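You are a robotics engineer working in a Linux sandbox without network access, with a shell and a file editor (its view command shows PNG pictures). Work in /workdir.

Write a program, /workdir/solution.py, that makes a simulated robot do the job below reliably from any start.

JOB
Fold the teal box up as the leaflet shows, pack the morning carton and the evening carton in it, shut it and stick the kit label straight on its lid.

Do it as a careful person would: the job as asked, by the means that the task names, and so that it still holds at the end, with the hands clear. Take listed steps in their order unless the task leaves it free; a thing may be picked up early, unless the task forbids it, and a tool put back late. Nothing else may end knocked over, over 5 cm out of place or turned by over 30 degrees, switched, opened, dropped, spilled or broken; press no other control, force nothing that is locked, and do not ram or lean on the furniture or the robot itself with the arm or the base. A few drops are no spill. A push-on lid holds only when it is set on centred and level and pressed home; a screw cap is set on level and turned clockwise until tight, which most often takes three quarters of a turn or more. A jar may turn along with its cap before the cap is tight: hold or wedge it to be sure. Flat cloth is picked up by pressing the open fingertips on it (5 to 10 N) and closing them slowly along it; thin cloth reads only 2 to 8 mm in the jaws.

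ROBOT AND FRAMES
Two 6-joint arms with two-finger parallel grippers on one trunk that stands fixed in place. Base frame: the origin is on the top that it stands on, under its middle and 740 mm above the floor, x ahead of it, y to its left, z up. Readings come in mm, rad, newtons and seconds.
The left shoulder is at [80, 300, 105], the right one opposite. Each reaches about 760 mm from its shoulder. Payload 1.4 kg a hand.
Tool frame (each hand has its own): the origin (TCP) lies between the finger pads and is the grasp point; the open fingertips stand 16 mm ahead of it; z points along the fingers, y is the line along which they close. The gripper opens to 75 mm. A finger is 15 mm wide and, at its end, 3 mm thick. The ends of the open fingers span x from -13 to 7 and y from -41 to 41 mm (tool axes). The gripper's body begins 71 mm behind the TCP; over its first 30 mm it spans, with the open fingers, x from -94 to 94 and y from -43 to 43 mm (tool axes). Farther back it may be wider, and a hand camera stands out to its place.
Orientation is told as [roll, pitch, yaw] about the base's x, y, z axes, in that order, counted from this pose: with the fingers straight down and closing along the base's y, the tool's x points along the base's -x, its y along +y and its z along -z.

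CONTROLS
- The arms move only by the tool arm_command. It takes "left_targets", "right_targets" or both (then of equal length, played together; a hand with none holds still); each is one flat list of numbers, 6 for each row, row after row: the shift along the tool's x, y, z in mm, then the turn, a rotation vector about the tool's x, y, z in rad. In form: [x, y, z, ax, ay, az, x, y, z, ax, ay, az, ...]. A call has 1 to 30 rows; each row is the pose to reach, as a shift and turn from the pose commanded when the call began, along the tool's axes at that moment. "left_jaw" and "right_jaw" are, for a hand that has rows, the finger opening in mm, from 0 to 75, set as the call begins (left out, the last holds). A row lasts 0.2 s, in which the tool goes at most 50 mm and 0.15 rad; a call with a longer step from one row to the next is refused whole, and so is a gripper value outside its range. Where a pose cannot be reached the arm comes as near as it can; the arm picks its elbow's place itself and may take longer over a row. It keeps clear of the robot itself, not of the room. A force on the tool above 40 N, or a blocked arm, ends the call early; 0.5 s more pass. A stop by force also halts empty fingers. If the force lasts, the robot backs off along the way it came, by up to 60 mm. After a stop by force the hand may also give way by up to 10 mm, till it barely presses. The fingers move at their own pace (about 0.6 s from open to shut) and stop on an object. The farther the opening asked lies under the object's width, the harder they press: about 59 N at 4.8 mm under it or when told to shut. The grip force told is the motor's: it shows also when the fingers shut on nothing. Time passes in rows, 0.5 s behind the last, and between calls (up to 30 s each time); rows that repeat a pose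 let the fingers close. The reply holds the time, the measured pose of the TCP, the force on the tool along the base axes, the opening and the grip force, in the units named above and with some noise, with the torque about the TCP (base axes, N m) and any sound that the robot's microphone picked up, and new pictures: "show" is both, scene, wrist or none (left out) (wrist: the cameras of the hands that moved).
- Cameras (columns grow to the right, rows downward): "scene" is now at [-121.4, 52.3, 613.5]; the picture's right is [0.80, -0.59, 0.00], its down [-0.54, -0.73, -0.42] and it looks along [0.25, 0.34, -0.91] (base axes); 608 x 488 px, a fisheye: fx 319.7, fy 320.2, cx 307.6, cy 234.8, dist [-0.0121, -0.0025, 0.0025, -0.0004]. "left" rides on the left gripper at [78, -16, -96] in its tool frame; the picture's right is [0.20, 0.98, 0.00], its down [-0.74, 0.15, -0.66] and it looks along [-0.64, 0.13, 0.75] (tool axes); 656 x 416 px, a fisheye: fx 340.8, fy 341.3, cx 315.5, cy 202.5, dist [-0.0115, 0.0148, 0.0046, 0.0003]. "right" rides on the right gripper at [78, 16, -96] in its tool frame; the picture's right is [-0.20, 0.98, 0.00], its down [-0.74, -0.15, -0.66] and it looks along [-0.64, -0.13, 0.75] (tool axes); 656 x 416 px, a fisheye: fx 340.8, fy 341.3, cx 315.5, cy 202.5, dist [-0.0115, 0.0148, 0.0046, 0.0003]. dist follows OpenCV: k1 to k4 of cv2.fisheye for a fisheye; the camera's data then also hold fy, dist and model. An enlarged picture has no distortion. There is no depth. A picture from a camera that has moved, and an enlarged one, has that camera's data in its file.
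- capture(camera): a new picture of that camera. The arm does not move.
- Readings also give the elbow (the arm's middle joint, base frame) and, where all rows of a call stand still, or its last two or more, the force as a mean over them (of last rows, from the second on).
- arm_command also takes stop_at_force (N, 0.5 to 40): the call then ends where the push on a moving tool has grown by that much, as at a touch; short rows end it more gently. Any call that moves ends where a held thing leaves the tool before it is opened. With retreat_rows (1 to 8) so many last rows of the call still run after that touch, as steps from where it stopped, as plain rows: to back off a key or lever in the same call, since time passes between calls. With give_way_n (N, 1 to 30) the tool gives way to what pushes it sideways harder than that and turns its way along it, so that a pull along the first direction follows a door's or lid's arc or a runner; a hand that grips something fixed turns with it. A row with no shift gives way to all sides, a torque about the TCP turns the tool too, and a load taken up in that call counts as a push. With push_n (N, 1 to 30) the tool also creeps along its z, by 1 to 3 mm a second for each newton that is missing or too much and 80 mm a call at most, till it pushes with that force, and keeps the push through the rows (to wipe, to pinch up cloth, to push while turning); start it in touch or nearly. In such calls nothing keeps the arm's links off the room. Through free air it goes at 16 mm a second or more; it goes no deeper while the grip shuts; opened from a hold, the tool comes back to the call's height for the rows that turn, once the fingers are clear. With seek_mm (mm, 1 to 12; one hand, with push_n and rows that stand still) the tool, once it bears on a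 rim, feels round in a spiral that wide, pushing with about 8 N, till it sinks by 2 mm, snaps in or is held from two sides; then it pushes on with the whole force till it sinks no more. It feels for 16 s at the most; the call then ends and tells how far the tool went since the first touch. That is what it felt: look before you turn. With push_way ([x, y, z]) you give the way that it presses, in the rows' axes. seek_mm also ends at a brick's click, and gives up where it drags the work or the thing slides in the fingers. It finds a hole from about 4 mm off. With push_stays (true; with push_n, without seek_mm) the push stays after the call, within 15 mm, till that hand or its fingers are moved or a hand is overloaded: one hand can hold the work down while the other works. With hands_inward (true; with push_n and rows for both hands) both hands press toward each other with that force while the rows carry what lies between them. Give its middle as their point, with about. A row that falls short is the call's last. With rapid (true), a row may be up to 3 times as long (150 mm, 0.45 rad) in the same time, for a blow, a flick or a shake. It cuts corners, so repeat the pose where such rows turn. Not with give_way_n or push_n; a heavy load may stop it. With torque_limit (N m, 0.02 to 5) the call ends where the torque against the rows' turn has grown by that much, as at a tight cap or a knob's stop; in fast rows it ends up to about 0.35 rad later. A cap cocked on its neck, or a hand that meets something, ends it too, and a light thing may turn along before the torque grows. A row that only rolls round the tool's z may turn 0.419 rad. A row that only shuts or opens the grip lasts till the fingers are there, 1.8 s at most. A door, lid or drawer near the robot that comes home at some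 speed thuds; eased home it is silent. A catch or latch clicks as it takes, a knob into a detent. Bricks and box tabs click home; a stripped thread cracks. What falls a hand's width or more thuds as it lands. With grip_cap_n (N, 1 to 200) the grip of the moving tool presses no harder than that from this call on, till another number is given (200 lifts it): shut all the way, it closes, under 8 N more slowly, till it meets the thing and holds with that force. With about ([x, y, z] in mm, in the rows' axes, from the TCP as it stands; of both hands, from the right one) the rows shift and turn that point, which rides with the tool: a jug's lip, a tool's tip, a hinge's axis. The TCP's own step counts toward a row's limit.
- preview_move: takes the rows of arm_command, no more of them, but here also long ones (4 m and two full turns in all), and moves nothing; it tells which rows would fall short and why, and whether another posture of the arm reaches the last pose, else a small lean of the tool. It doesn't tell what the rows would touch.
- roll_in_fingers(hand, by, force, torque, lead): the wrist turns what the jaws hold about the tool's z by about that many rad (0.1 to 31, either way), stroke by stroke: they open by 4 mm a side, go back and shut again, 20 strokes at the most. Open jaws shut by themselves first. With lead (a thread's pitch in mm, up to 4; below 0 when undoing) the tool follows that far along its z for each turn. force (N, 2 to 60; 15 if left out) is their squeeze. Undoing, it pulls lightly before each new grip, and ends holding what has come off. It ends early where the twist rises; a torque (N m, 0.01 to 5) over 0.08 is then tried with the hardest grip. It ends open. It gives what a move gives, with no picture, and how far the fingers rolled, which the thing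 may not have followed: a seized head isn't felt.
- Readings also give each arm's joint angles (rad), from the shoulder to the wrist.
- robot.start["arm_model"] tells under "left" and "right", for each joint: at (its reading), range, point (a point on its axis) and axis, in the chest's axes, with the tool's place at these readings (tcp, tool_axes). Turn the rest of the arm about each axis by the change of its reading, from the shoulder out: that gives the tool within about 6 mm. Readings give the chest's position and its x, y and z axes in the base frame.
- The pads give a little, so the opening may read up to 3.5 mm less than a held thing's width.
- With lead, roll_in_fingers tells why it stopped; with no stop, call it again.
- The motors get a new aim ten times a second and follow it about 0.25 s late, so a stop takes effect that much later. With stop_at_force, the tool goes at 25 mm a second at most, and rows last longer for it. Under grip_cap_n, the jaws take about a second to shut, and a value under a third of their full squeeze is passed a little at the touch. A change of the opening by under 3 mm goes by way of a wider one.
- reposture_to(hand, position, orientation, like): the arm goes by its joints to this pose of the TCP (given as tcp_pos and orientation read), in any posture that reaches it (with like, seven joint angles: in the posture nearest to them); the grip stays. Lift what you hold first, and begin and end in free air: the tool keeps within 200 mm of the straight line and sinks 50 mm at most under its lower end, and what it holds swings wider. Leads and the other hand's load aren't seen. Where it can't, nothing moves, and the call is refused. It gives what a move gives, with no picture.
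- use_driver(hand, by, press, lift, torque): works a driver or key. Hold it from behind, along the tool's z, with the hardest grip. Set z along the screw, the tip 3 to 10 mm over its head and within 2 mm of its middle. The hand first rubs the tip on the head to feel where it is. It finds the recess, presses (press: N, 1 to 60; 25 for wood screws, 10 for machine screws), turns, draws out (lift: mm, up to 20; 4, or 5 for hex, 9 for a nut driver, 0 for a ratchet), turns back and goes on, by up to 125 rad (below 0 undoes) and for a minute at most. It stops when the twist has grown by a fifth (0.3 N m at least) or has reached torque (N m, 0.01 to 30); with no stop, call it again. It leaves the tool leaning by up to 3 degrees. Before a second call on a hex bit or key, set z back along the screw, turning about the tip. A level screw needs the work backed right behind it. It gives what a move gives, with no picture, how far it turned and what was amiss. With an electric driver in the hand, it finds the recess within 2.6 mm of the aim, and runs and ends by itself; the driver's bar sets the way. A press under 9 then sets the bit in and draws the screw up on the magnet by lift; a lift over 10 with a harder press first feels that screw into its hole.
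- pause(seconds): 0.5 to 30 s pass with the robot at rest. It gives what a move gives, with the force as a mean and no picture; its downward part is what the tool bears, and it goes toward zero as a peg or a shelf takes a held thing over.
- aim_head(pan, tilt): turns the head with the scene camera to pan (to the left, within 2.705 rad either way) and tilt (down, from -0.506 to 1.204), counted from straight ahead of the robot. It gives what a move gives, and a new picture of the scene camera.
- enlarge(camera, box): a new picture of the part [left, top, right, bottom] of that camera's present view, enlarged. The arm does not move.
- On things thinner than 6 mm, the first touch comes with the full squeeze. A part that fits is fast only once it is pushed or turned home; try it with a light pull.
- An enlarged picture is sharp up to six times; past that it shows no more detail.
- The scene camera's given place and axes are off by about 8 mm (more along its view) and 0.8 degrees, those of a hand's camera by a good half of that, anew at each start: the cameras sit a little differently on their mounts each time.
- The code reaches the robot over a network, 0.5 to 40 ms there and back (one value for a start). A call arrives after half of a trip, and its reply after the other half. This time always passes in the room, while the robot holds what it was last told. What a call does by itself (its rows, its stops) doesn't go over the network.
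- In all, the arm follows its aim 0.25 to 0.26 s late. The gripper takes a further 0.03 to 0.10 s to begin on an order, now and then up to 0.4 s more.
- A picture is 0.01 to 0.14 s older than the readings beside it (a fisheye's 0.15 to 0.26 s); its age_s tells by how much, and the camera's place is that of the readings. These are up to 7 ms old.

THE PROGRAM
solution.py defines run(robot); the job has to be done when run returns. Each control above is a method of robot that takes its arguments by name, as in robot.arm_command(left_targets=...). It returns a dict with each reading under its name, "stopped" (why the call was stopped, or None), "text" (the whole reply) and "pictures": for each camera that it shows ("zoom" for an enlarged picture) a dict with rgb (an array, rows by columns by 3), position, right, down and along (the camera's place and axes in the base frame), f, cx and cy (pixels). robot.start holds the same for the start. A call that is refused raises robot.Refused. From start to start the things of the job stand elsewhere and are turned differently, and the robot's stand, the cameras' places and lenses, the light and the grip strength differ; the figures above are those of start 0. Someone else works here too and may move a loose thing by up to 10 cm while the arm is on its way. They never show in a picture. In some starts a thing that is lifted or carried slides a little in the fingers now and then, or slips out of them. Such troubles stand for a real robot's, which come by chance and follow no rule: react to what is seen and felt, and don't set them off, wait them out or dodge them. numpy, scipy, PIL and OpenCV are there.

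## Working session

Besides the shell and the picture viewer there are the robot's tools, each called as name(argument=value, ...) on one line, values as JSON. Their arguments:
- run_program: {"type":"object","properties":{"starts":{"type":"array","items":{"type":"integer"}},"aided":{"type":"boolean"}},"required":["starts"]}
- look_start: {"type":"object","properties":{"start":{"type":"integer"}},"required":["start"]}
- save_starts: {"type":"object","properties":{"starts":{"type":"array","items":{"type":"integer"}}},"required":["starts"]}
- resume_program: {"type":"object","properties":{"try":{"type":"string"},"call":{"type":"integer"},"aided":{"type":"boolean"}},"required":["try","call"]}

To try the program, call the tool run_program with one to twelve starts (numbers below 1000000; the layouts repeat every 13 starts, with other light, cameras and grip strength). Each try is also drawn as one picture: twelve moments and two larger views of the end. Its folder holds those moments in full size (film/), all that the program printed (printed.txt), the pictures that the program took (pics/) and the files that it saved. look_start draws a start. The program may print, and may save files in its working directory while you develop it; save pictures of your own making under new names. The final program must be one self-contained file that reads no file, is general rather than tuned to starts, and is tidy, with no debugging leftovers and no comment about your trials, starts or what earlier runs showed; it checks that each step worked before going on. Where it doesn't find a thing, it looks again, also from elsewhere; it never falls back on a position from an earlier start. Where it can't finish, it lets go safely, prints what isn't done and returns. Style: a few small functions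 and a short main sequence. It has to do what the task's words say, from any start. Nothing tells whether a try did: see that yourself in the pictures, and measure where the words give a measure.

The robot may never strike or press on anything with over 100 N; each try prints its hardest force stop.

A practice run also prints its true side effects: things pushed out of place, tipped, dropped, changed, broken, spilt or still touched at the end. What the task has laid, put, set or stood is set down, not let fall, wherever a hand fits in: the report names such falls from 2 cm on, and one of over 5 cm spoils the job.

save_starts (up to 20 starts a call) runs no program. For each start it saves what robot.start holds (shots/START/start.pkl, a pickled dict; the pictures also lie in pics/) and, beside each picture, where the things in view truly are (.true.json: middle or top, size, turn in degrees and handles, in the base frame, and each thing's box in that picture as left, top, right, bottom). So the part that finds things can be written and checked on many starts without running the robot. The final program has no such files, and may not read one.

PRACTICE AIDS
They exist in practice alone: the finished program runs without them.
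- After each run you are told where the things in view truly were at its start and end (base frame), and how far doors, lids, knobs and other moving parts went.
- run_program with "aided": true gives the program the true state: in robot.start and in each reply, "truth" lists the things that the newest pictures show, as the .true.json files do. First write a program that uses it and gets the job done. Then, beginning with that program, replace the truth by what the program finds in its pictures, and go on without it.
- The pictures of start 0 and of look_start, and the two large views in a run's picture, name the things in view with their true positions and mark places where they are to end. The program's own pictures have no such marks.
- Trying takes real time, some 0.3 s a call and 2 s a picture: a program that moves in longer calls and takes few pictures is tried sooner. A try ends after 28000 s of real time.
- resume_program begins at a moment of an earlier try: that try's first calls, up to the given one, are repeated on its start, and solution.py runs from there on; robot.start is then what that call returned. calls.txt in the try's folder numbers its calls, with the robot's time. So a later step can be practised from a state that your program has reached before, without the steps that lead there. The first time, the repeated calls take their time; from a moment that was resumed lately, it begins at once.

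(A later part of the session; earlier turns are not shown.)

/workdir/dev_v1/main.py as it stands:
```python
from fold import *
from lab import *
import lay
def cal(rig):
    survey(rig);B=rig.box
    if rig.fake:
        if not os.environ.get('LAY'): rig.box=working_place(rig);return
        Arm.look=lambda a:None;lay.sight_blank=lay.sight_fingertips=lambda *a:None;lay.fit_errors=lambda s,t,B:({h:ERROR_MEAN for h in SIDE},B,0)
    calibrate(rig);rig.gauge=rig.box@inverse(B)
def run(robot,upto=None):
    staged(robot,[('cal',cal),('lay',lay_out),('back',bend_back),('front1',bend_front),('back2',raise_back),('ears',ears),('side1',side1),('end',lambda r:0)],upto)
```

```bash
cd /workdir/dev; cat lid.py; cat main.py
```

```text
from pack import *

# ---- The lid ----

# The states by which the lid is shut: the angles of back wall and lid, the rear fingertip's distance from the lid's edge,
# the hand's lean to the front, its opening, its push on the lid and its pull toward the hinge.
TUCKING = [(90, 48, 16, -12, OPEN, 1.6, 0), (90, 48, 35, -6, 62, 2, 0.8), (84, 48, 36, 3, 51, 1.2, 2), (84, 49, 37, 11, 41, 0.6, 2.8),
           (84, 63, 37, 22, 41, 1, 2.5), (86, 72, 37, 18, 41, 1.8, 2.2), (90, 76, 30, 3, 70, 2.5, 0), (88, 86, 26, 0, 70, 4, 0)]
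PRESSED = (85, 96, 22, 0, 70, 9, 0)


def fold_wing(arm):
    """The push on a wing draws the back wall upright."""
    def at(angle, shifted=0, force=0):
        lid = panel_frames({**folds, "back": np.interp(angle, [0, 30, 110, 150], [folds["back"], 90, 90, 87])})["lid"]
        where = carry(lid, (76.6, 156, 1.5) + 41 * ray(X, Z, angle) - 6 * ray(X, Z, angle + 90))
        stance = 52, np.interp(angle, [0, 70], [16, 35]), np.interp(angle, [70, 130], [0, 80])
        return arm.at(where + shifted, stance, TIP, force * lid[:3, :3] @ ray(X, Z, angle + 82))

    take_hold(arm.other, on_side)
    folds = arm.rig.folds
    fold_flap(arm, arm.hand + " wing", at, 2.7, 158)


def fold_tuck(arm):
    """Bends the tuck flap so far alone that it stays springy enough to hold the lid shut."""
    def at(angle, back=0):
        flap = panel_frames({**arm.rig.folds, "tuck": angle})["tuck"] @ shift(0, 210, 1.5) @ turn("x", -np.pi / 2)
        return arm.at((55, 0, 28), (55, 0, 90), (0.5, 0, 16 + back), box=arm.rig.box @ flap)

    take_hold(arm.other, on_side)
    start = arm.rig.folds.get("tuck", 0)
    arm.travel(at(start, 50), jaw=50)
    arm.move(at(start), step=14)
    arm.pinch(30, 1, 6)
    arm.move(*[at(angle) for angle in np.linspace(start, 100, 21)])
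    arm.rig.call("pause", seconds=7)
    arm.rig.folds["tuck"] = 57
    arm.move(*[at(angle) for angle in np.linspace(100, 59, 9)])
    arm.will_leave((at(59, 50), 14))


def on_lid(arm, x, y, above=0, force=0, stance=(35, 10, 0)):
    return arm.at((x, y, LID_TOP + 1.5 + above), stance, TIP, -force * Z)


def hold_rim(arm):
    def at(above, force=0):
        return arm.at((85.5, -12, 62 + above), (45, 10, 0), (3, -2, 16), -force * Z)

    arm.rig.park()
    locate(arm.rig)
    arm.travel(at(30), jaw=1)
    arm.land(at(8), at(0), at(0, 3))
    arm.move(at(0, 13))
    arm.rig.note("rim held", arm)  # dev
    arm.will_leave((at(30), 1))


def astride_lid(arm, back, lid, spot, lean, jaw, push=0, pull=0, shifted=0):
    """The open fingers astride the lid's edge: the rear one bears on the lid, the front one stands before the tuck flap."""
    top = panel_frames({"back": back, "lid": lid})["lid"]
    edge = shift(*arm.mirror * (carry(top, (30, 210 - spot, 0)) + shifted)) @ turn("x", np.radians(lean))
    return arm.at(0 * Z, (38, 0, 90), (5.8, -jaw / 2, 16), box=arm.rig.box @ edge)[0], (arm.rig.box @ top)[:3, :3] @ (0, -pull, push)


def shut_lid(arm):
    """The rear finger leads the lid down, while the front one bends the tuck flap in behind the front wall."""
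    hold_rim(arm.other)
    rig, lag = arm.rig, 0 * Z
    lid = min(rig.folds.get("lid", 0), 85)
    start, half = (rig.folds["back"], lid, 16, 0, OPEN, 0.3, 0), np.clip(lid + 14, 48, 59)
    tucking = np.array(TUCKING) + np.outer([1, 1, 1, 1, 0, 0, 0, 0], [0, 1, 0, 1, 0, 0, 0]) * (half - 48)
    states = [*np.linspace(start, tucking[0], 4)[1:-1], *tucking] if lid < 70 else []
    arm.travel(astride_lid(arm, *start[:5], shifted=(20, 14, 45)), jaw=OPEN)
    arm.move(astride_lid(arm, *start[:5], shifted=(0, 14, lid / 8)), astride_lid(arm, *start), step=10)
    for state in [*states, PRESSED]:
        arm.move(astride_lid(arm, *state, lag), jaw=None if state[4] == arm.jaw else state[4], step=4)
        arm.will_leave(*[(arm.at(where, (38, 0, 90)), OPEN) for where in (arm.where() + 12 * Z, (90, -20, 190))])
        behind = arm.lag(astride_lid(arm, *state))
        rig.note(f"lid {np.round(state)} {behind}", arm, point=(5.8, -arm.jaw / 2, 16))  # dev
        rig.check(length(behind) < 18, "the tuck flap catches")
        lag = np.clip(lag + behind, -7, 7)
    rig.call("pause", seconds=8)
    arm.rise(40)
    rig.folds.update(lid=90, tuck=90)
from label import *

# ---- The job ----

# A picture that shows something unforeseen may also leave the reckoning without an answer.
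MISHAPS = (Trouble, ValueError, IndexError, cv2.error)


def list_holds(rig):
    """The ways to hold the box, as arm and grip, each with a function that tells how good places of the box are for it."""
    fronts = [on_front_end] * any(rig.folds.get(ear, 0) < 74 for hand in SIDE for ear in ears(hand)) + [on_front]
    return {(arm, grip): judge(rig, hand, lambda stand_in: take_hold(stand_in, grip)) for hand, arm in rig.arms.items()
            for grip in fronts + [on_side] * int(rig.folds.get(hand + " outer", 0) > 80)}


def slide(arm, grip, merit, goal):
    """Takes hold of the box and slides it to a goal, by way of a place that leaves the arm room."""
    def worst(places):
        return np.min([merit(blend(end, places, share)) for end in (start, goal) for share in (0.35, 0.7)] + [merit(places)], 0)

    take_hold(arm, grip)
    start, held = arm.rig.box, inverse(arm.rig.box) @ arm.goal
    if worst(halfway := blend(start, goal, 0.5)) < 6:
        halfway = best_place(arm.rig, worst, halfway)[1]
    try:
        arm.move(*shift(z=2) @ [start, halfway, goal] @ held, (goal @ held, -8 * Z), step=12)
    finally:
        arm.rig.box = place(*place_of(arm.goal @ inverse(held)))
    arm.rig.note(f"slid {place_of(goal) * [1, 1, 57.3]}", arm)  # dev
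    locate(arm.rig)


def move_box(rig, holds, goal, worker):
    """Slides the box to a goal, by preference not with the working hand; if need be the grip is changed on the way."""
    def liking(first, last):
        midway = max(holds[hold](blend(rig.box, goal, 0.5)) for hold in (first, last))
        room = min(holds[first](rig.box), midway + 12, holds[last](goal), 6)
        return room + 3 * (first == last) + (first[0].grip is first[1]) + (last[0].hand != worker) + (last[1] is on_side) / 2

    first, last = max(itertools.product(holds, holds), key=lambda pair: liking(*pair))
    if first != last:
        slide(*first, holds[first], best_place(rig, all_of(holds[first], holds[last]), goal)[1])
    slide(*last, holds[last], goal)


def make_room(rig, merits):
    """The hand with the best merit, if need be after the box has been slid to a better place."""
    score, hand = best((merit(rig.box), hand) for hand, merit in merits.items())
    rig.note(f">> {getattr(__import__('sys')._getframe(1).f_locals.get('step'), '__name__', 'pack')} {hand} {score:.0f}")  # dev
    if score < 8 and rig.folds.get("front", 0) > 30 > rig.folds.get("lid", 0):
        holds = list_holds(rig)
        better, goal, other = best((*best_place(rig, all_of(merit, any_of(*holds.values())), rig.box), hand) for hand, merit in merits.items())
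        rig.note(f"better {other} {better:.0f} {place_of(goal) * [1, 1, 57.3]}")  # dev
        if better > score + 3:
            move_box(rig, holds, goal, other)
            return other
    return hand


def perform(rig, step, hands, panels, *demands):
    """Takes a step with the hand that has most room for it, and measures the panels that it is to fold."""
    hand = make_room(rig, {hand: all_of(judge(rig, hand, step), *demands) for hand in hands})
    rig.mishaps.append(((step, hand), rig.box))
    step(rig.arms[hand])
    rig.mishaps.pop()
    for arm in (rig.arms[hand], rig.arms[hand].other):
        if not arm.grip:
            arm.park()
    locate(rig, panels)
    rig.save(rig.stage)  # dev


def fold(rig, panel, least, step):
    """Folds a panel unless it stands at an angle already, and once more if it springs back too far."""
    for slack in (0, 4):
        if rig.folds.get(panel, 0) < least - slack:
            perform(rig, step, [hand for hand in SIDE if hand in panel] or SIDE, [panel])
    rig.check(rig.folds[panel] > least - 12, f"the {panel} panel springs back")


def get_bearings(rig):
    survey(rig)
    calibrate(rig)
    survey(rig)
    locate(rig)


def fold_walls(rig):
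    """Before a standing leaflet there is no room to tip the box until its lid is raised all the way."""
    if not rig.folds.get("back"):
        lay_out(rig, [lift_lid, bend_back] + ([] if rig.walls else [bend_front, grip_front]))
        rig.save(rig.stage)  # dev
    fold(rig, "back", 8, lift_lid)
    fold(rig, "back", 35, bend_back)
    if rig.folds.get("front", 0) < 30 and not rig.folds.get("base"):
        if rig.walls and rig.folds["back"] < 60:
            lay_out(rig, [raise_back])
            fold(rig, "back", 60, raise_back)
        lay_out(rig, [bend_front, grip_front])
    fold(rig, "front", 35, bend_front)
    fold(rig, "back", 68, raise_back)


def first_hand(rig):
    """The hand on whose side the box had better be closed first."""
    def worst(hand, other):
        return min(best_place(rig, judge(rig, *task), rig.box)[0]
                   for task in ((hand, raise_side), (hand, close_first_side), (other, close_second_side)))

    return max(itertools.permutations(SIDE), key=lambda hands: worst(*hands))


def ears(hand):
    return [hand + " front ear", hand + " back ear"]


def fold_ears(rig, hand):
    for ear, step in zip(ears(hand), (fold_front_ear, fold_back_ear)):
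        fold(rig, ear, 78, step)


def fold_side(rig, hand, close):
    """The far ears serve to prop the walls, so they are folded first, and anew if they have been splayed."""
    for side in (rig.arms[hand].other.hand, hand):
        if rig.folds.get(side + " outer", 0) < 30:
            fold_ears(rig, side)
    if rig.folds.get(hand + " outer", 0) < 30:
        fold(rig, hand + " outer", 36, raise_side)
    if not rig.arms[hand].clicked or rig.folds[hand + " outer"] < 75:
        perform(rig, close, [hand], [hand + " outer"])
    rig.check(rig.folds[hand + " outer"] > 75, f"the {hand} side springs open")
    rig.folds.update(dict.fromkeys(side_panels(hand) + ears(hand), 90))


def pack_carton(rig, name, height):
    rig.park()
    if name not in rig.things:
        if is_packed(rig, name, height):
            return
        rig.things.update(search(rig, [name]))
    make_room(rig, {hand: suits_carton(arm, rig.things[name], height) for hand, arm in rig.arms.items()})
    rig.park()
    pack(rig, name, height)
    rig.park()
    rig.check(is_packed(rig, name, height), f"the {name} carton is not in the box")


def shut_box(rig):
    """A lid that has come open again is taken up where it stands."""
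    if rig.folds.get("lid", 0) < 20:
        for hand in SIDE:
            fold(rig, hand + " wing", 86, fold_wing)
        if rig.folds.get("tuck", 0) < 40:
            perform(rig, fold_tuck, SIDE, ["lid"])
    rig.folds["tuck"] = 57 if rig.folds.get("lid", 0) < 70 else 90
    perform(rig, shut_lid, SIDE, ["lid"], suits_label(rig))
    rig.check(rig.folds["back"] + rig.folds["lid"] > 174, "the lid springs open")


def place_label(rig):
    arm, spot, camera = take_label(rig)
    locate(rig)
    lay_label(arm, spot, camera)
    return arm


def stick_label(rig, arm):
    """Smooths the label down, and tells by how many degrees it lies askew."""
    smooth_label(arm)
    rig.park()
    locate(rig)
    yaw = place_of(inverse(rig.box) @ find_label(rig, rig.box @ LABEL_PLACE))[2]
    return abs(np.degrees(np.arctan(np.tan(yaw))))


def let_go(rig):
    """Gets both hands clear, whatever has just stopped them; a hand whose way back is barred looks for another."""
    for tried in range(5):
        try:
            for arm in rig.arms.values():
                arm.load = []
            return rig.park()
        except Trouble:
            rig.note(f"while letting go: {__import__('sys').exc_info()[1]}")  # dev
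            if tried:
                rig.arms[rig.mover].trail = []


def persist(rig, stage, *arguments, panels=(), tries=4):
    """Does a stage of the job; after a mishap it lets go, looks at the box and at these panels and takes the stage up again."""
    if rig.skip(stage, arguments): return  # dev
    for tried in range(tries):
        try:
            if tried and rig.borders is not None:
                locate(rig, panels)
            return stage(rig, *arguments)
        except MISHAPS:
            rig.failed()  # dev
            let_go(rig)
            if tried == tries - 1:
                raise


def fold_up(rig):
    persist(rig, get_bearings)
    persist(rig, fold_walls, panels=["base", "back", "front"], tries=8)
    first, second = first_hand(rig)
    first, second = rig.__dict__.setdefault("order", (first, second))  # dev
    for hand, close in ((first, close_first_side), (second, close_second_side)):
        persist(rig, fold_side, hand, close, panels=side_panels(hand), tries=8)


def run(robot):
    rig, undone = Rig(robot), ["folding the box up", "packing the cartons", "shutting the box", "sticking the label on"]
    try:
        fold_up(rig)
        del undone[0]
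        persist(rig, pack_carton, "morning", CARD)
        persist(rig, pack_carton, "evening", CARD + TOPS["morning"])
        del undone[0]
        persist(rig, shut_box, panels=["lid", "left wing", "right wing"], tries=6)
        del undone[0]
        rig.check(persist(rig, stick_label, persist(rig, place_label)) < 6, "the label sticks askew")
    except MISHAPS as mishap:
        print(f"Stopped: {mishap}. Not done: {', '.join(undone)}.")
```

```bash
cd /workdir/dev; cat rig.py
```

```text
from cal import *
import re  # top
from scipy.sparse.csgraph import dijkstra  # top

# ---- Moving the arms ----

OPEN = 75.0
PARKED = np.array([-0.3, -0.3, 1.75, 1.1, 1.57, 0.0])
UPRIGHT = aim([0, 0, 0], -Z, -Y)
# Upright cylinders round the things, in their own frames: x, y and radius. The label stands for its feeder.
BULKS = {"label": [(0, -10, 42)] + [(x, y, 42) for x in (-28, 28) for y in (12, 68)],
         **dict.fromkeys(("morning", "evening"), [(-23, 0, 30), (23, 0, 30)])}


class Trouble(Exception):
    pass


def cheapest_way(postures, lack):
    """The best way from the first posture to the second by way of others, and the room that it lacks at its worst."""
    costs, lacks = length((postures[:, None] - postures) * [1, 1, 1, 0.6, 0.5, 0.4]) + 0.1, {}
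    while True:
        way, onward = [0], dijkstra(costs, indices=1, return_predecessors=True)[1]
        while way[-1] != 1:
            way.append(onward[way[-1]])
        legs = list(zip(way, way[1:]))
        if all(leg in lacks for leg in legs):
            return postures[way], max(lacks[leg] for leg in legs)
        a, b = min((leg for leg in legs if leg not in lacks), key=min)
        passed = np.linspace(postures[a], postures[b], 4 + int(14 * costs[a, b]))
        lacks[a, b] = lacks[b, a] = lack(passed[1:-1]).max()
        costs[a, b] = costs[b, a] = costs[a, b] + (lacks[a, b] / 6) ** 2


class Arm:
    """One arm, led through stations: true poses, each with the force that the fingertips are to exert there."""

    def __init__(self, rig, hand):
        self.rig, self.hand, self.errors = rig, hand, ERROR_MEAN
        self.side, self.mirror = -SIDE[hand], np.array([-SIDE[hand], 1, 1])
        self.jaw, self.grip, self.load, self.trail, self.springs, self.clicked, self.bias = OPEN, None, [], [], None, False, 0
        self.refused = np.full((1, 6), 9.0)
        self.hear(rig.state)
        self.restart(self.read, lost=1)

    def restart(self, sent, lost):
        self.sent, self.wanted, self.drag, self.lost = sent, joints(self.hand, sent), np.zeros(6), lost
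        self.goal, self.push = true_pose(self.hand, self.errors, self.wanted), np.zeros(3)

    def hear(self, state):
        self.read = rpy_pose(state[self.hand + "_tcp_pos"], state[self.hand + "_orientation"])
        self.q = joints(self.hand, self.read)
        self.width, self.squeeze = state[self.hand + "_gripper_width"], state[self.hand + "_gripper_force"]
        self.clicked |= "heard: click" in state.get("text", "")

    @property
    def other(self):
        return self.rig.arms["left" if self.hand == "right" else "right"]

    @property
    def strain(self):
        return joints(self.hand, self.sent) - FRICTION * self.drag - self.q

    @property
    def pose(self):
        return true_pose(self.hand, self.errors, self.q, STIFFNESS * self.strain)

    @property
    def felt(self):
        """The force that the fingertips exert, told by how far the soft joints give way."""
        return np.linalg.lstsq(levers(self.hand, self.q) / (STIFFNESS * FRICTION)[:, None], self.strain / FRICTION, rcond=None)[0]

    def at(self, where, stance, point=TIP, push=(0, 0, 0), box=None):
        """A station for a point of the hand, in the box's frame, mirrored so that x points to this hand's own side.

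        The stance gives in degrees the hand's lean outward, its lean to the front and its spin from the front outward.
        """
        (out, front, spin), box = np.radians(stance), self.rig.box if box is None else box
        T = shift(*self.mirror * where) @ turn("y", self.side * out) @ turn("x", front) @ turn("z", self.side * spin)
        return box @ T @ UPRIGHT @ shift(*-self.mirror[[1, 0, 2]] * point), box[:3, :3] @ (self.mirror * push)

    def where(self, point=TIP, pose=None):
        T = inverse(self.rig.box) @ (self.pose if pose is None else pose)
        return self.mirror * carry(T, self.mirror[[1, 0, 2]] * point)

    def lag(self, station):
        """How far the fingers have given way sideways from a station, in the axes that stations are given in."""
        behind = (inverse(self.pose) @ station[0])[:2, 3]
        return self.mirror * (self.rig.box[:3, :3].T @ self.pose[:3, :2] @ behind)

    def joints(self, T):
        return true_joints(self.hand, self.errors, T)

    def balls(self, q):
        """The balls that cover this arm with its fingertips and its load."""
        tips = [(4, -3, s * max(self.jaw, self.width) / 2, 3, 14) for s in (1, -1)]
        return balls(self.hand, q, tips + self.load)

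    def room(self, T, jaw=0):
        """Millimetres by which poses keep clear of the joints' limits, the robot itself, the table and the things about."""
        q, own = self.joints(T), balls(self.hand, joints(self.hand, T))[HAND_BALLS]
        height, parked = (own[..., 1:, 2] - own[..., 1:, 3]).min(-1), gap(own, balls(self.other.hand, PARKED)[UPPER_BALLS])
        own = np.concatenate([own, as_balls(carry(T[..., None, :, :], [(0, s * jaw / 2, 16) for s in (1, -1)]))], -2)
        # Postures near one that the robot has refused as too close to itself are taken to lack room.
        trust = 80 * length(q[..., None, :] - self.refused).min(-1) - 20
        return np.min([leeway(q), body_gap(balls(self.hand, q)), trust, parked, post_gap(own, self.rig.obstacles()), height + 8], 0)

    def commands(self, path):
        """Joint commands that lead by as much as the joints' friction and the force will hold the arm back."""
        poses, pushes = (np.array(column) for column in zip(*path))
        wanted = within_ranges(self.hand, self.joints(poses))
        led = wanted + give(self.hand, wanted, pushes)
        for i, q in enumerate(wanted):
            self.drag, self.wanted = np.clip(self.drag + 3 * (q - self.wanted) / FRICTION, -1, 1), q
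            led[i] += FRICTION * self.drag
        self.goal, self.push = path[-1]
        return np.vstack([joints(self.hand, self.sent), np.clip(led, LOW + 0.015, HIGH - 0.015)])

    def strides(self, way):
        """The steps between joint angles, each as a share of the longest that a row may be."""
        poses = forward(self.hand, way)
        return (length(to_row(inverse(poses[:-1]) @ poses[1:]).reshape(-1, 2, 3)) / [48, 0.143]).max(1)

    def way(self, stations, step=25.0):
        path = [(self.goal, self.push)]
        for station in stations:
            (T, push), (last, pushed) = station if isinstance(station, tuple) else (station, np.zeros(3)), path[-1]
            poses = between(last, T, step, least=length(push - pushed) / 2.5)
            path += [(P, pushed + (push - pushed) * (i + 1) / len(poses)) for i, P in enumerate(poses)]
        return path[1:]

    def move(self, *stations, jaw=None, cap=200, step=25.0, rest=0):
        path = self.way(stations, step)
        if self.springs is None:
            self.trail += [(inverse(self.rig.box) @ T, self.jaw) for T, _ in [(self.goal, 0)] + path[1:-1:2]]
        self.rig.play({self: path + path[-1:] * rest}, jaw, cap)
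        astray = length(carry(self.pose, TIP) - carry(self.goal, TIP)) > 9
        self.rig.check(length(self.felt) < length(self.push) + (11 if astray else 24), f"the {self.hand} hand is blocked")

    def pinch(self, cap, thinnest, thickest):
        self.move(self.goal, jaw=0, cap=cap, rest=6)
        self.rig.check(thinnest <= self.width <= thickest, f"the {self.hand} hand's grasp missed")

    def land(self, *stations):
        """Comes down on something with a light push, and makes sure that it is there."""
        self.move(*stations, step=5, rest=1)
        self.rig.check(self.pose[2, 3] > self.goal[2, 3] - 7, f"the {self.hand} hand finds nothing to bear on")

    def leave(self, *stations, **options):
        """Moves on to a place in free air, from which there is no need to go back."""
        self.move(*stations, **options)
        self.trail, self.springs = [], None

    def rise(self, height, **options):
        self.leave(self.goal, shift(z=height) @ self.goal, **options)

    def will_leave(self, *steps, springs=()):
        """Lays down the stations and jaw openings by which the hand is to let go, and how folds will then spring back."""
        self.trail, self.springs = [(inverse(self.rig.box) @ station[0], jaw) for station, jaw in steps[::-1]], springs

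    def release(self):
        """Gets clear of the box by the way that was laid down, or else by the way that the hand came."""
        if self.grip and self.push.any():
            self.move(self.goal)
        self.rig.folds.update(self.springs or {})
        self.grip, self.springs = None, None
        for jaw, steps in itertools.groupby(self.trail[::-1], key=lambda step: step[1]):
            poses = [self.rig.box @ T for T, _ in steps]
            self.rig.play({self: self.way([self.goal] * (1 if jaw == self.jaw else 4) + poses, 18)}, None if jaw == self.jaw else jaw)
            del self.trail[-len(poses):]

    def cut_trail(self):
        """Forgets the part of the way back that lies beyond where the hand has stopped."""
        offs = [length(to_row(inverse(self.goal) @ self.rig.box @ T) * np.repeat([1, 60], 3)) for T, _ in self.trail]
        if self.springs is None and min(offs, default=99) < 35:
            del self.trail[max(np.argmin(offs), 1):]

    def clearance(self, q, about):
        """Millimetres by which postures keep clear of some balls, the things about, the table and the robot itself."""
        own, posts = self.balls(q), np.vstack([self.rig.obstacles(), (0, 0, 2000, 0, 0)])
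        reach = carry(turn("z", SIDE[self.hand] * q[:, 0]), own[:, 1, :3] - [60, 300 * SIDE[self.hand], 0])[:, 0]
        return np.min([gap(own, about), post_gap(own, posts), body_gap(own) + 8, reach - 25], 0)

    def stopovers(self, ends):
        """Postures drawn back from both ends of a way, and more at random about it and toward the parked one."""
        T, draw = forward(self.hand, ends), self.rig.chance.uniform
        drawn = [joints(self.hand, shift(z=up) @ T @ shift(z=-back)) for up, back in ((50, 0), (0, 50), (50, 50), (0, 110))]
        along = ends[0] + draw(-0.3, 1.3, (300, 1)).clip(0, 1) * (ends[1] - ends[0])
        along[:, 1:] += draw(-1, 1, (300, 1)).clip(0) * (PARKED - along)[:, 1:]
        spare = np.array([0.1, 0.1, 0.1, 0.08, 0.45, 0.1])
        return np.vstack([*drawn, along + draw(0.1, 1, (300, 1)) * draw(-0.8, 0.8, (300, 6))]).clip(LOW + spare, HIGH - spare)

    def route(self, end):
        """The postures by which the arm gets to the end on a short way with room to spare."""
        about = np.vstack([self.other.balls(self.other.q), as_balls(self.rig.card())])
        ends = np.array([self.wanted, end])
        least = self.clearance(ends, about) - 3

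        def lack(q):
            needed = np.minimum((np.abs(q[:, None] - ends).max(2) * 40 + least).min(1), 25)
            return np.maximum(needed - self.clearance(q, about), 0)

        others = self.stopovers(ends)
        stops, short = cheapest_way(np.vstack([ends, others[lack(others) < 1][:70]]), lack)
        if short > 8: self.rig.note(f"tight route {short:.0f} {least}", self)  # dev
        self.rig.check(short < 22, f"the {self.hand} arm finds no free way")
        return stops

    def regain(self):
        """After a stop it is unsure what the arm was last told. A short move settles that; if it is refused, the next is longer."""
        q = joints(self.hand, shift(12 * (self.lost - 1), 0, 5 * self.lost) @ self.read)
        T, self.lost = forward(self.hand, np.clip(q, LOW + 0.04, HIGH - 0.04)), min(self.lost + 1, 5)
        self.rig.call("reposture_to", hand=self.hand, position=T[:3, 3].tolist(), orientation=pose_rpy(T).tolist())
        self.restart(T, lost=0)

    def travel(self, station, jaw=None):
        """Lets go of the box and goes through free air to a station, joint by joint."""
        self.release()
        if self.lost:
            self.regain()
        self.jaw, end = self.jaw if jaw is None else jaw, self.joints(station[0] if isinstance(station, tuple) else station)
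        self.rig.check(leeway(end) > -60, f"the {self.hand} hand cannot reach there")
        stops = self.route(within_ranges(self.hand, end))
        way = [np.linspace(a, b, int(15 * self.strides(np.linspace(a, b, 13)).max()) + 2)[1:] for a, b in zip(stops, stops[1:])]
        self.rig.play({self: [(T, np.zeros(3)) for T in true_pose(self.hand, self.errors, np.vstack(way))]}, jaw)

    def park(self, posture=PARKED):
        if np.abs(self.wanted - posture).max() > 0.15:
            self.travel(forward(self.hand, posture))

    def look(self):
        self.rig.call("pause", seconds=0.5)
        view = View(self.rig.robot.capture(camera=self.hand)["pictures"][self.hand])
        view.pose = self.pose @ mount(self.hand) @ from_row(self.errors[16:])
        return view


class Rig:
    """The robot, and what is known of the box and of the things about it."""

    def __init__(self, robot):
        self.robot, self.state, self.chance = robot, robot.start, np.random.default_rng(0)
        self.arms = {hand: Arm(self, hand) for hand in SIDE}
        self.box, self.folds, self.things, self.mishaps, self.mover = SAME, {}, {}, [], None
        self.scene, self.scene_error, self.borders, self.walls = None, SAME, None, []

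    def note(self, *args, **kwargs): pass  # dev

    def check(self, good, complaint):
        if not good:
            raise Trouble(complaint)

    def will_sweep(self, **folds):
        """Tells a rehearsal of angles that panels are about to pass."""

    def call(self, control, **arguments):
        try:
            self.state = getattr(self.robot, control)(**arguments)
        except self.robot.Refused as refusal:
            raise Trouble(str(refusal)) from refusal
        for arm in self.arms.values():
            arm.hear(self.state)
        return self.state

    def obstacles(self):
        things = [(*carry(T, (x, y, 0))[:2], radius, T[2, 3], 0) for name, T in self.things.items() for x, y, radius in BULKS[name]]
        return np.array(things + self.walls, float).reshape(-1, 5)

    def card(self):
        return carry(self.box, folded(self.folds, *list_spots()))

    def in_turn(self):
        """The arms in the order in which they let go: one that holds the box after one that works on it."""
        return sorted(self.arms.values(), key=lambda arm: (arm.grip is not None, arm.hand != self.mover))

    def park(self):
        for arm in self.in_turn():
            arm.park()

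    def play(self, paths, jaw=None, cap=200):
        """Plays the arms' paths together; the jaw and the cap on its force are those of the first arm."""
        n, first = max(len(path) for path in paths.values()), next(iter(paths))
        ways = {arm: arm.commands((path + path[-1:] * n)[:n]) for arm, path in paths.items()}
        parts = np.floor(np.max([arm.strides(way) for arm, way in ways.items()], 0)).astype(int) + 1
        marks = np.cumsum(np.repeat(1 / parts, parts))
        order = {} if jaw is None else {first.hand + "_jaw": float(jaw), "grip_cap_n": cap}
        first.jaw, self.mover = first.jaw if jaw is None else jaw, first.hand
        for chunk in np.split(marks, range(30, len(marks), 30)):
            for arm, way in ways.items():
                poses = forward(arm.hand, np.transpose([np.interp(chunk, range(n + 1), column) for column in way.T]))
                order[arm.hand + "_targets"], arm.sent = to_row(inverse(arm.sent) @ poses).ravel().tolist(), poses[-1]
            reply, order = self.call("arm_command", **order), {}
            if reply["stopped"] or re.search(rf"would meet|out of reach.*: row (\d+, )*{len(chunk)} \(", reply["text"]):
                return self.take_up(paths, chunk, reply["stopped"] or "a pose was out of reach")

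    def take_up(self, paths, chunk, why):
        """A stop resets both arms' commands. They go on if all it means is that card has left fingers that carry nothing."""
        before = {arm: (arm.goal, arm.push) for arm in self.arms.values()}
        for arm in before:
            arm.restart(arm.read, lost=1)
        stop = re.search(r"row (\d+) \((\w+) hand\).*left the tool", why)
        if not stop or self.arms[stop[2]].load or self.arms[stop[2]].grip:
            for arm in paths:
                arm.cut_trail()
                if re.search(arm.hand + " hand out of reach.*would meet", self.state["text"]):
                    arm.refused = np.vstack([arm.refused, arm.q])
            raise Trouble(why)
        done = int(chunk[min(int(stop[1]), len(chunk)) - 1])
        self.play({arm: arm.way(paths.get(arm, [])[done:] or [station]) for arm, station in before.items()})
```

```bash
cd /workdir/dev; cat pack.py label.py find.py; cat ed.py; cat use.sh fk.sh tr.sh sum.sh
```

```text
from side import *

# ---- The cartons ----


def approach(rig, name, plan):
    """Brings a hand before a thing as planned, and follows the thing until the hand's camera finds it where it should be."""
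    for _ in range(5):
        thing = rig.things.pop(name) if name in rig.things else search(rig, [name])[name]
        arm, jaw, before, *details = plan(thing)
        rig.things[name] = thing
        arm.other.park()
        arm.travel(thing @ before, jaw=jaw)
        seen = recognise(view := arm.look(), name, rig.things.pop(name), 130)
        rig.note(f"hand sees {name} {view.score:.2f} {None if seen is None else place_of(inverse(thing) @ seen) * [1, 1, 57.3]}")  # dev
        if seen is not None:
            rig.things[name] = seen
            if length(place_of(inverse(thing) @ seen) * [1, 1, 60]) < 14:
                return arm, *details
    raise Trouble(f"the hand's camera does not find the {name}")


def carton_room(arm, poses, places):
    """The room of an open hand at poses and on its way down to them, with the open box at the places."""
    rooms = []
    for T in (poses, shift(z=90 - poses[..., 2, 3]) @ poses):
        own = seen_from(places, balls(arm.hand, joints(arm.hand, T))[..., [1, 2, 3, 4, 10, 11, 12], :])
        lid = seen_from(panel_frames(arm.rig.folds)["lid"], own)
        gaps = block_gap(own, (0, 0, 30), (88, 53, 30)), block_gap(lid, (0, 158, 0), (128, 52, 3)), block_gap(lid, (0, 236, 0), (74, 27, 3))
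        rooms.append(np.minimum(arm.room(T, OPEN), np.min(gaps, 0) + 14))
    return np.min(rooms, 0).clip(max=25)


def list_grasps(arm, carton, height):
    """An arm's ways to take a carton: merit, drawback, the pose in the carton's frame and two in the box's frame to put it in."""
    flip, skew, tilt = grid((0, np.pi), (-0.25, 0, 0.25), (-0.12, 0, 0.12))
    across = max(-SIDE[arm.hand] * carton[1, 3], 0) * max(130 - carton[0, 3], 0) / 400
    for lean, along in itertools.product(np.arange(-0.3, 0.65, 0.15), (-15, 0, 15)):
        grasp = shift(along) @ turn("y", lean) @ aim([0, 0, 16], -Z, X)
        takes = shift(z=-12) @ turn("z", flip + skew) @ turn("x", tilt) @ grasp
        # The closing fingers set a carton straight that they meet a little askew.
        merit, take = best(zip(carton_room(arm, carton @ takes, arm.rig.box) - 25 * (abs(skew) + abs(tilt)), takes))
        yield merit - across, 5 * abs(lean - 0.2) + 0.2 * abs(along), take, shift(0, 5, height + 5) @ turn("z", np.array([0, np.pi])) @ grasp


def suits_carton(arm, carton, height):
    """A function that tells how good places of the box are for packing a carton."""
    grasps = sorted(list_grasps(arm, carton, height), key=lambda grasp: grasp[1] - grasp[0])[:7]
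    return lambda places: np.max([np.minimum(carton_room(arm, carton @ take, places), carton_room(arm, places @ put, places)).clip(max=merit) - drawback
                                  for merit, drawback, take, puts in grasps for put in puts], 0)


def carton_grasp(rig, carton, height):
    merit, arm, take, put = best((min(merit, carton_room(arm, rig.box @ put, rig.box)) - drawback, arm, take, put) for arm in rig.arms.values()
                                 for merit, drawback, take, puts in list_grasps(arm, carton, height) for put in puts)
    rig.note(f"grasp {merit:.0f} {arm.hand}")  # dev
    rig.check(merit > -40, "the carton lies out of reach")
    return arm, OPEN, shift(z=50) @ take, take, put


def bring_to_box(arm, station):
    """Brings a hand to a station in the box's frame, and follows the box if it is then found elsewhere."""
    for _ in range(3):
        arm.travel(arm.rig.box @ station)
        locate(arm.rig, least=0.4)
        if length(place_of(inverse(arm.rig.box) @ arm.goal @ inverse(station))) < 12:
            return
    raise Trouble("the box does not stay in its place")


def set_down(arm, T):
    arm.move(shift(z=10) @ T, T, (T, -2 * Z), step=10)
    arm.rig.note("put", arm)  # dev
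    arm.load = []
    arm.move(arm.goal, jaw=54, rest=3)


def pack(rig, name, height):
    """Takes a carton and puts it in the box, or back where it lay if something gets in the way."""
    arm, take, put = approach(rig, name, lambda carton: carton_grasp(rig, carton, height))
    take, above = rig.things.pop(name) @ take, shift(z=100 - put[2, 3]) @ put
    before = shift(y=-45) @ above
    arm.move(shift(z=45) @ take, shift(z=15) @ take, take, step=10)
    arm.pinch(40, 39, 49)
    arm.load = [(4, x, 0, 8, 30) for x in (-25, 25)]
    try:
        arm.rise(55)
        bring_to_box(arm, before)
        rig.check(39 < arm.width < 49, f"the {name} carton has slipped out")
        arm.move(rig.box @ above, step=10)
        set_down(arm, rig.box @ put)
    except Trouble:
        if arm.load and 39 < arm.width < 49:
            arm.travel(shift(z=55) @ take)
            set_down(arm, take)
            arm.rise(55)
        raise
    arm.leave(*rig.box @ [above, before])


def is_packed(rig, name, height):
    seen = recognise(look_at(rig, rig.card()), name, rig.box @ shift(0, 5, height + TOPS[name]), 45)
    return seen is not None and (np.abs(carry(inverse(rig.box) @ seen, outline(name))[:, :2]) < [82, 55]).all()
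from lid import *

# ---- The label ----

FINGER_EDGE = np.array([(6, 2, 16), (-5, 2, 16), (-17, 4, 3), (-30, 7, -11), (-50, 15, -32), (6, 7, -11), (6, 15, -32)])
LABEL_PLACE = shift(20, 0, LID_TOP)
# The ways to lay the label: its turn on the lid and the hand's tilt.
FLIPS, TILTS = grid((0, np.pi), np.radians((35, 43, 51, 60)))


def label_spot(azimuth):
    """Where the fingertips pinch the label, with y along the fingers."""
    return shift(np.clip(20 * azimuth, -15, 15), -28 - 5 * abs(np.sin(azimuth))) @ turn("z", azimuth)


def pinching(tilt, camera, jaw=0):
    """The hand's pose about its lower fingertip, with its camera to the right (1) or to the left (-1)."""
    return turn("x", tilt) @ aim([0, 0, 16], -Z, camera * X) @ shift(y=-camera * jaw / 2)


def scoop(azimuth, tilt, camera):
    """Poses by which the lower finger gets under the label's overhang and lifts it, and the pose that pinches it."""
    low = -2 - 15 / np.tan(tilt)
    return np.array([label_spot(azimuth) @ shift(0, y, z) @ pinching(tilt, camera, jaw)
                     for y, z, jaw in ((-28, 30, 50), (-28, low, 50), (0, low, 50), (0, 1, 50), (0, 1, 14), (0, 1, 0))])


def laying(target, spot, tilt, camera, share=0):
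    """The hand's pose with the label's far edge at its place; at share 1 the label is straight, at 0 it lies flat."""
    reach, slope = carry(inverse(spot), outline("label"))[:, 1].max(), share * (np.pi / 2 - tilt)
    return target @ spot @ shift(0, reach * (1 - np.cos(slope)), reach * np.sin(slope) + 3.5) @ pinching(tilt, camera)


def label_presser(arm):
    """A function that gives stations on the label, with the hand turned so that it has most room beside the other one."""
    def at(stance, x, y, above=0, force=0):
        return on_lid(arm, x + arm.side * LABEL_PLACE[0, 3], y, above + 2, force, stance)

    def room(stance):
        poses = np.array([at(stance, *where)[0] for where in ((12, 0), (12, 0, 30), (24, 37), (24, -37))])
        return min(*arm.room(poses), *hands_gap(arm, poses[:2], arm.other.goal), 18) - abs(stance[0] - 30) / 10 - abs(stance[2]) / 50

    stance = max(itertools.product((15, 30, 45), (-12, 12), (-45, 0, 45, 90, 135)), key=room)
    arm.rig.note(f"presser {room(stance):.0f} {stance}")  # dev
    return partial(at, stance)


def feeder_gap(spheres):
    return block_gap(spheres, (0, 38, -50), (60, 61, 50))


def hands_gap(arm, own, other):
    return gap(*(balls(hand, joints(hand, T))[..., 1:13, :] for hand, T in ((arm.hand, own), (arm.other.hand, other))))


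def laying_merits(arm, spot, camera, places):
    """How good each way to lay the label is, with the box at each of the places."""
    targets = places[..., None, :, :] @ LABEL_PLACE @ turn("z", FLIPS)
    low, high = laying(targets, spot, TILTS, camera), shift(z=25) @ laying(targets, spot, TILTS, camera, 1)
    presser = places[..., None, :, :] @ inverse(arm.rig.box) @ on_lid(arm.other, 12 - arm.side * LABEL_PLACE[0, 3], 0)[0]
    room = np.min([arm.room(low), arm.room(high), np.minimum(hands_gap(arm, low, presser), arm.other.room(presser)) + 10], 0)
    return np.minimum(room, 15) + 20 * (TILTS - 1)


def list_scoops(rig, label):
    """The ways to take the label from its feeder, the best first: merit, poses, arm, spot and the camera's side."""
    options, tilts = [], np.radians(np.arange(30, 76, 5))
    for arm, azimuth, camera in itertools.product(rig.arms.values(), np.radians(np.arange(-90, 91, 10)), (1, -1)):
        poses = scoop(azimuth, tilts, camera)
        own = balls(arm.hand, joints(arm.hand, label @ poses))[..., 1:, :]
        room = np.minimum(arm.room(label @ poses), feeder_gap(seen_from(label, own))).min(0)
        finger = as_balls(carry(poses[2][:, None], (FINGER_EDGE + 25 * Y) * [1, camera, 1]))
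        merits = 2 * np.minimum(room, 6) + 4 * np.minimum(feeder_gap(finger), 2) + 20 * tilts
        options.append((*best(zip(merits, poses.swapaxes(0, 1))), arm, label_spot(azimuth), camera))
    return sorted(options, key=lambda option: -option[0])


def suits_label(rig):
    """A function that tells how good places of the box are for sticking the label on."""
    scoops = list_scoops(rig, rig.things["label"])[:6]
    return lambda places: np.max([merit - scoops[0][0] + laying_merits(*held, places).max(-1) for merit, _, *held in scoops], 0)


def label_grasp(rig, label):
    merit, poses, arm, *held = best((merit + laying_merits(*held, rig.box).max(), poses, *held) for merit, poses, *held in list_scoops(rig, label))
    rig.note(f"grasp {merit:.0f} {laying_merits(arm, *held, rig.box).max():.0f} {arm.hand} {place_of(held[0]) * [1, 1, 57.3]} {np.degrees(np.arccos(-poses[0, 2, 2])):.0f}")  # dev
    return arm, 50, shift(0, 25 * abs(held[0][0, 1]), 12) @ poses[0] @ shift(z=-25), poses, *held


def take_label(rig):
    arm, poses, spot, camera = approach(rig, "label", lambda label: label_grasp(rig, label))
    label = rig.things["label"]
    arm.move(*label @ poses[:4], step=6)
    rig.note("scooped", arm)  # dev
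    arm.move(label @ poses[4], jaw=14, step=7, rest=1)
    arm.move(label @ poses[5], jaw=0, rest=3)
    arm.leave(label @ shift(0, 22, 65) @ poses[5], step=4)
    arm.load = [(4, x, 0, 50, 35) for x in (-20, 20)]
    return arm, spot, camera


def find_label(rig, guess):
    seen = recognise(view := look_at(rig, carry(guess, outline("label")), 25), "label", guess, 25, range(-40, 41, 8))
    rig.note(f"label {view.score:.2f} {None if seen is None else place_of(inverse(guess) @ seen) * [1, 1, 57.3]}")  # dev
    rig.check(seen is not None, "the label is lost")
    return seen


def lay_label(arm, spot, camera):
    """Lays the label down from its far edge on; the other hand pins it while the fingers draw out."""
    rig, presser = arm.rig, arm.other
    _, target, tilt = best(zip(laying_merits(arm, spot, camera, rig.box), LABEL_PLACE @ turn("z", FLIPS), TILTS))
    bring_to_box(arm, shift(z=25) @ laying(target, spot, tilt, camera, 1))
    target = rig.box @ target
    fingers = arm.pose @ inverse(pinching(np.pi / 2, camera))
    spot = inverse(find_label(rig, fingers @ inverse(spot))) @ fingers
    arm.move(*[shift(z=z) @ laying(target, spot, tilt, camera, 1) for z in (20, 8)], step=6)
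    arm.move(*[laying(target, spot, tilt, camera, share) for share in np.linspace(1, 0, 9)], step=4)
    on_label = label_presser(presser)
    presser.travel(on_label(12, 0, 30), jaw=1)
    presser.move(on_label(12, 0, 6), on_label(12, 0), on_label(12, 0, 0, 7), step=6)
    rig.note("pinned", arm, presser)  # dev
    out = [target @ spot @ shift(0, y, z) @ pinching(tilt, camera, 12) for y, z in ((0, 4.5), (-35, 5.5), (-45, 32))]
    arm.load = []
    arm.move(out[0], jaw=12, rest=2)
    arm.leave(*out[1:], step=3)


def smooth_label(arm):
    on_label = label_presser(arm)
    arm.travel(on_label(14, 0, 30), jaw=1)
    for x in (12, 24):
        arm.leave(on_label(x, 0, 5), *[on_label(x, y, 0, 4) for y in (0, 37, -37)], on_label(x, -37, 5), step=10)
    arm.rise(30)
from rig import *

# ---- Finding things ----

LANES = np.arange(-400, 401, 10.0)
TOPS = {"blank": CARD, "morning": 17, "evening": 17, "label": 75}


def screens(rig):
    """Balls round all of the robot that may stand before the head's camera."""
    return np.vstack([arm.balls(joints(arm.hand, arm.pose)) for arm in rig.arms.values()] + [BODY[BODY[:, 2] > 0]]) + [0, 0, 0, 7]


def look_about(rig, pan=0.0):
    rig.scene = View(rig.call("aim_head", pan=pan, tilt=1.1)["pictures"]["scene"], rig.scene_error, screens(rig))
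    return rig.scene


def look_at(rig, points, border=15):
    """An enlarged picture of the points from the head's camera."""
    uv, size = rig.scene.pixels(points), np.array(rig.scene.red.shape[::-1])
    half = min(np.ptp(uv, axis=0).max() / 2 + border, size[1] / 2 - 1)
    middle = np.clip((uv.min(0) + uv.max(0)) / 2, half, size - half - 1)
    part = np.r_[middle - half, middle + half].astype(int).tolist()
    return View(rig.robot.enlarge(camera="scene", box=part)["pictures"]["zoom"], rig.scene_error, screens(rig))


def recognise(view, name, guess, span, turns=range(0, 360, 10)):
    """The pose of a thing's top face in the plane of a guess and within a span of it, or None."""
    cell = 7 if name == "blank" else 3
    score, T = match(view, name, match(view, name, guess, span, turns, cell)[1], 2 * cell, range(-7, 8), cell / 3)
    steps, drawn = np.arange(-270.0, 270), np.full((540, 540), 255, np.uint8)
    for colour, corners in PATTERNS[name]:
        cv2.fillConvexPoly(drawn, np.int32(corners) + 270, colour)
    seen = view.plan(view.colours, T, steps, steps)
    shown = min(seen[drawn == colour, colour].mean() for colour in dict(PATTERNS[name]))
    view.score = score + round(shown, 1) * 100  # dev
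    return T if score > 0.35 and shown > 0.45 else None


def search(rig, names):
    """Looks for things with the head, to all sides and with the arms in other postures if need be."""
    found = {}
    for pan, lean in itertools.product((0.0, -0.8, 0.8), (0, 0.45, -0.35)):
        for arm in rig.arms.values():
            arm.park(PARKED + lean * np.array([1, 1, -1, 0, 0, 0]))
        look_about(rig, pan)
        for name in [name for name in names if name not in found]:
            span, cell, border = (350, 7, 150) if name == "blank" else (700, 4, 55)
            rough = match(rig.scene, name, shift(150, 0, TOPS[name]), span, range(0, 360, 10), cell)[1]
            if (T := recognise(view := look_at(rig, [rough[:3, 3]], border), name, rough, 45)) is not None:
                found[name] = T
            rig.note(f"search {name} {view.score:.2f} {place_of(rough if T is None else T) * [1, 1, 57.3]}")  # dev
        if len(found) == len(names):
            break
    rig.park()
    if pan or lean:
        look_about(rig)
    rig.check(len(found) == len(names), f"not to be seen: {', '.join(set(names) - set(found))}")
    return found


def find_borders(rig):
    """Finds, lane by lane, how far the dark table lies free ahead: up to its edge or to the foot of the standing leaflet."""
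    xs, view = np.arange(200, 620, 4.0), rig.scene
    points = np.stack(np.meshgrid(xs, LANES, [0]), -1)[:, :, 0]
    view.screens = np.vstack([view.screens, [(x, y, height * 0.7, radius + 25) for x, y, radius, height, _ in rig.obstacles()]])
    grey = view.plan(view.green, SAME, xs, LANES)
    hidden = view.screened(points) | (grey == 0) | (panel_at(carry(inverse(rig.box), points)) < 255)
    rise = np.log(grey[:, 4:] + 1) - np.log(grey[:, :-4] + 1)
    steps = median_filter(rise * ~maximum_filter(hidden, (3, 9))[:, 2:-2], (3, 1)) > 0.2
    border = np.where(steps.any(1), steps.argmax(1) + 3, len(xs) - 1)
    seen = (hidden & (xs > 290) & (xs < xs[border, None])).sum(1) < 3
    seen[border.argmin()] |= not seen.any()
    rig.borders = median_filter(np.minimum(xs[border], np.interp(LANES, LANES[seen], median_filter(xs[border[seen]], 7))), 5)
    # Where the table is deep, what cuts the view of it short is something that stands on it.
    if np.percentile(rig.borders, 80) > 450:
        rig.walls = [(x + 135, y, 140, 265, 0.45) for x, y in zip(rig.borders[::4], LANES[::4]) if x < 480]
    rig.note(f"borders {rig.borders[::4].astype(int)} walls {len(rig.walls)}")  # dev


def survey(rig):
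    """Finds the flat blank, the cartons, the label and the free part of the table."""
    rig.things, rig.walls = search(rig, TOPS), []
    rig.box = shift(z=-CARD) @ rig.things.pop("blank")
    find_borders(rig)


def locate(rig, panels=(), least=0.6):
    """Finds the box anew, with the angles of its loose walls and of some more panels; if too little fits, it is sought all about."""
    if rig.scene is None:
        return
    panels = dict.fromkeys([wall for wall, fast in (("back", 180), ("front", 82)) if 0 < rig.folds.get(wall, 0) < fast] + list(panels))
    held = any(rig.folds.get(hand + " inner") == 90 for hand in SIDE)
    ranges = {name: {"base": (-80, 0), "back": (66 * held, 110)}.get(name, (0, 110)) for name in panels}
    box, folds, share = fit_box(look_at(rig, rig.card()), rig.box, rig.folds, ranges)
    if share < least and not any(arm.trail for arm in rig.arms.values()):
        rig.note(f"poor fit {share:.2f}")  # dev
        rig.park()
        agreement, steps = overlap(look_about(rig), rig.box), np.arange(-140, 141, 20)
        places = rig.box @ place(*grid(steps, steps, np.arange(-0.9, 1, 0.15)))
        rig.box = rough_fit(rig.scene, best((agreement(B, rig.folds), B) for B in places)[1], rig.folds, {})[0]
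        box, folds, share = fit_box(look_at(rig, rig.card(), 25), rig.box, rig.folds, ranges)
    rig.fitted = box, folds, share, panels  # dev
    rig.note("located", box=True)  # dev
    rig.check(share > 0.4, "the box does not look as it should")
    rig.box = box
    rig.folds.update({name: folds[name] if abs(folds[name]) > 7 else 0 for name in panels})
def sub(f,a,b):
    s=open(f).read(); assert s.count(a)==1,(f,a[:60],s.count(a)); open(f,'w').write(s.replace(a,b))
def fun(f,name,new):
    """replaces a top-level function"""
    import re
    s=open(f).read(); m=re.search(rf'^def {name}\(.*?(?=^\S|\Z)(?<=\n)',s,re.S|re.M); assert m,(f,name)
    end=m.end()==len(s)
    open(f,'w').write((s[:m.start()]+(new.strip('\n')+'\n\n\n' if new.strip() else '')+s[m.end():]).rstrip('\n')+'\n')
#!/bin/sh
# use.sh UPTO MOST_TROUBLES REAL_LIMIT: builds, points solution.py at the lab and gathers the saved stages
cd /workdir/dev; python3 build.py
printf 'import sys; sys.path.insert(0,"/workdir/dev")\nimport %s as m\ndef run(robot): m.run(robot,"%s",%s,%s)\n' ${MOD:-lab} "$1" ${2:-2} ${3:-9e9} > /workdir/solution.py
for f in /workdir/runs/0[6-9]*/*.save /workdir/runs/[1-9]*/*.save; do [ -f $f ] && cp -u $f /workdir/dev/saves/$(echo $f | sed 's/.*start\([0-9]*\)[^/]*\/\(.*\).save/\1_\2.pkl/'); done; true
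#!/bin/sh
cd /workdir/dev; python3 build.py; export OMP_NUM_THREADS=1
python3 fake.py $1 $3 > /tmp/a.txt 2>&1 & python3 fake.py $2 $3 > /tmp/b.txt 2>&1; wait; cat /tmp/a.txt /tmp/b.txt | cut -c1-170
for n in $(echo $1,$2 | tr , ' '); do echo -n "$n: "; grep -E '>>|better|goal|grasp|tight|presser' /tmp/fake_start$n/out.txt | awk '{if($2==">>"){if(p!="")printf "%s; ",p; n=$3; p=($5<6)?n" "$4" "$5:""} else if($2=="better"){p=($4<6)?n" "$3" "$4:""} else if($2=="tight") printf "tight%s@%s; ",$4,$1; else if($3<8||($2=="grasp"&&NF>5&&($3<42||$4<3))) printf "%s %s %s; ",$2,$3,$4} END{print p}'; done
#!/bin/sh
for d in /workdir/runs/$1_start*; do echo "-- ${d##*start}"; awk '/^TROUBLE/{t=$0; getline; print $1, substr(t,9)}' $d/out.txt | sed -e 's/stopped in row//' -e 's/the force on the tool passed its limit/F/' -e 's/(the readings.*measured one//' -e 's/; the commanded pose is now the measured one//' -e "s/'//g" | cut -c1-130 | head -${2:-9}; done
#!/bin/sh
# sum.sh RUN: one line per step
for d in /workdir/runs/$1_*; do echo "-- $(basename $d)"; awk '/>>/{printf "%s %s%s ",$3,substr($4,1,1),$5} /better/{printf "->%s%s ",substr($3,1,1),$4} / pushed /{printf "p "} /located/{l=$0; sub(/.*\) /,"",l); sub(/ +$/,"",l)} /^===/{if(l!="")printf "%s ",l; l=""; printf "@%s; ",$3} /TROUBLE|^G |Error|END|poor|tight|letting/{printf "\n%s\n",substr($0,1,170)} END{print ""}' $d/out.txt | grep -v '^$'; done
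```

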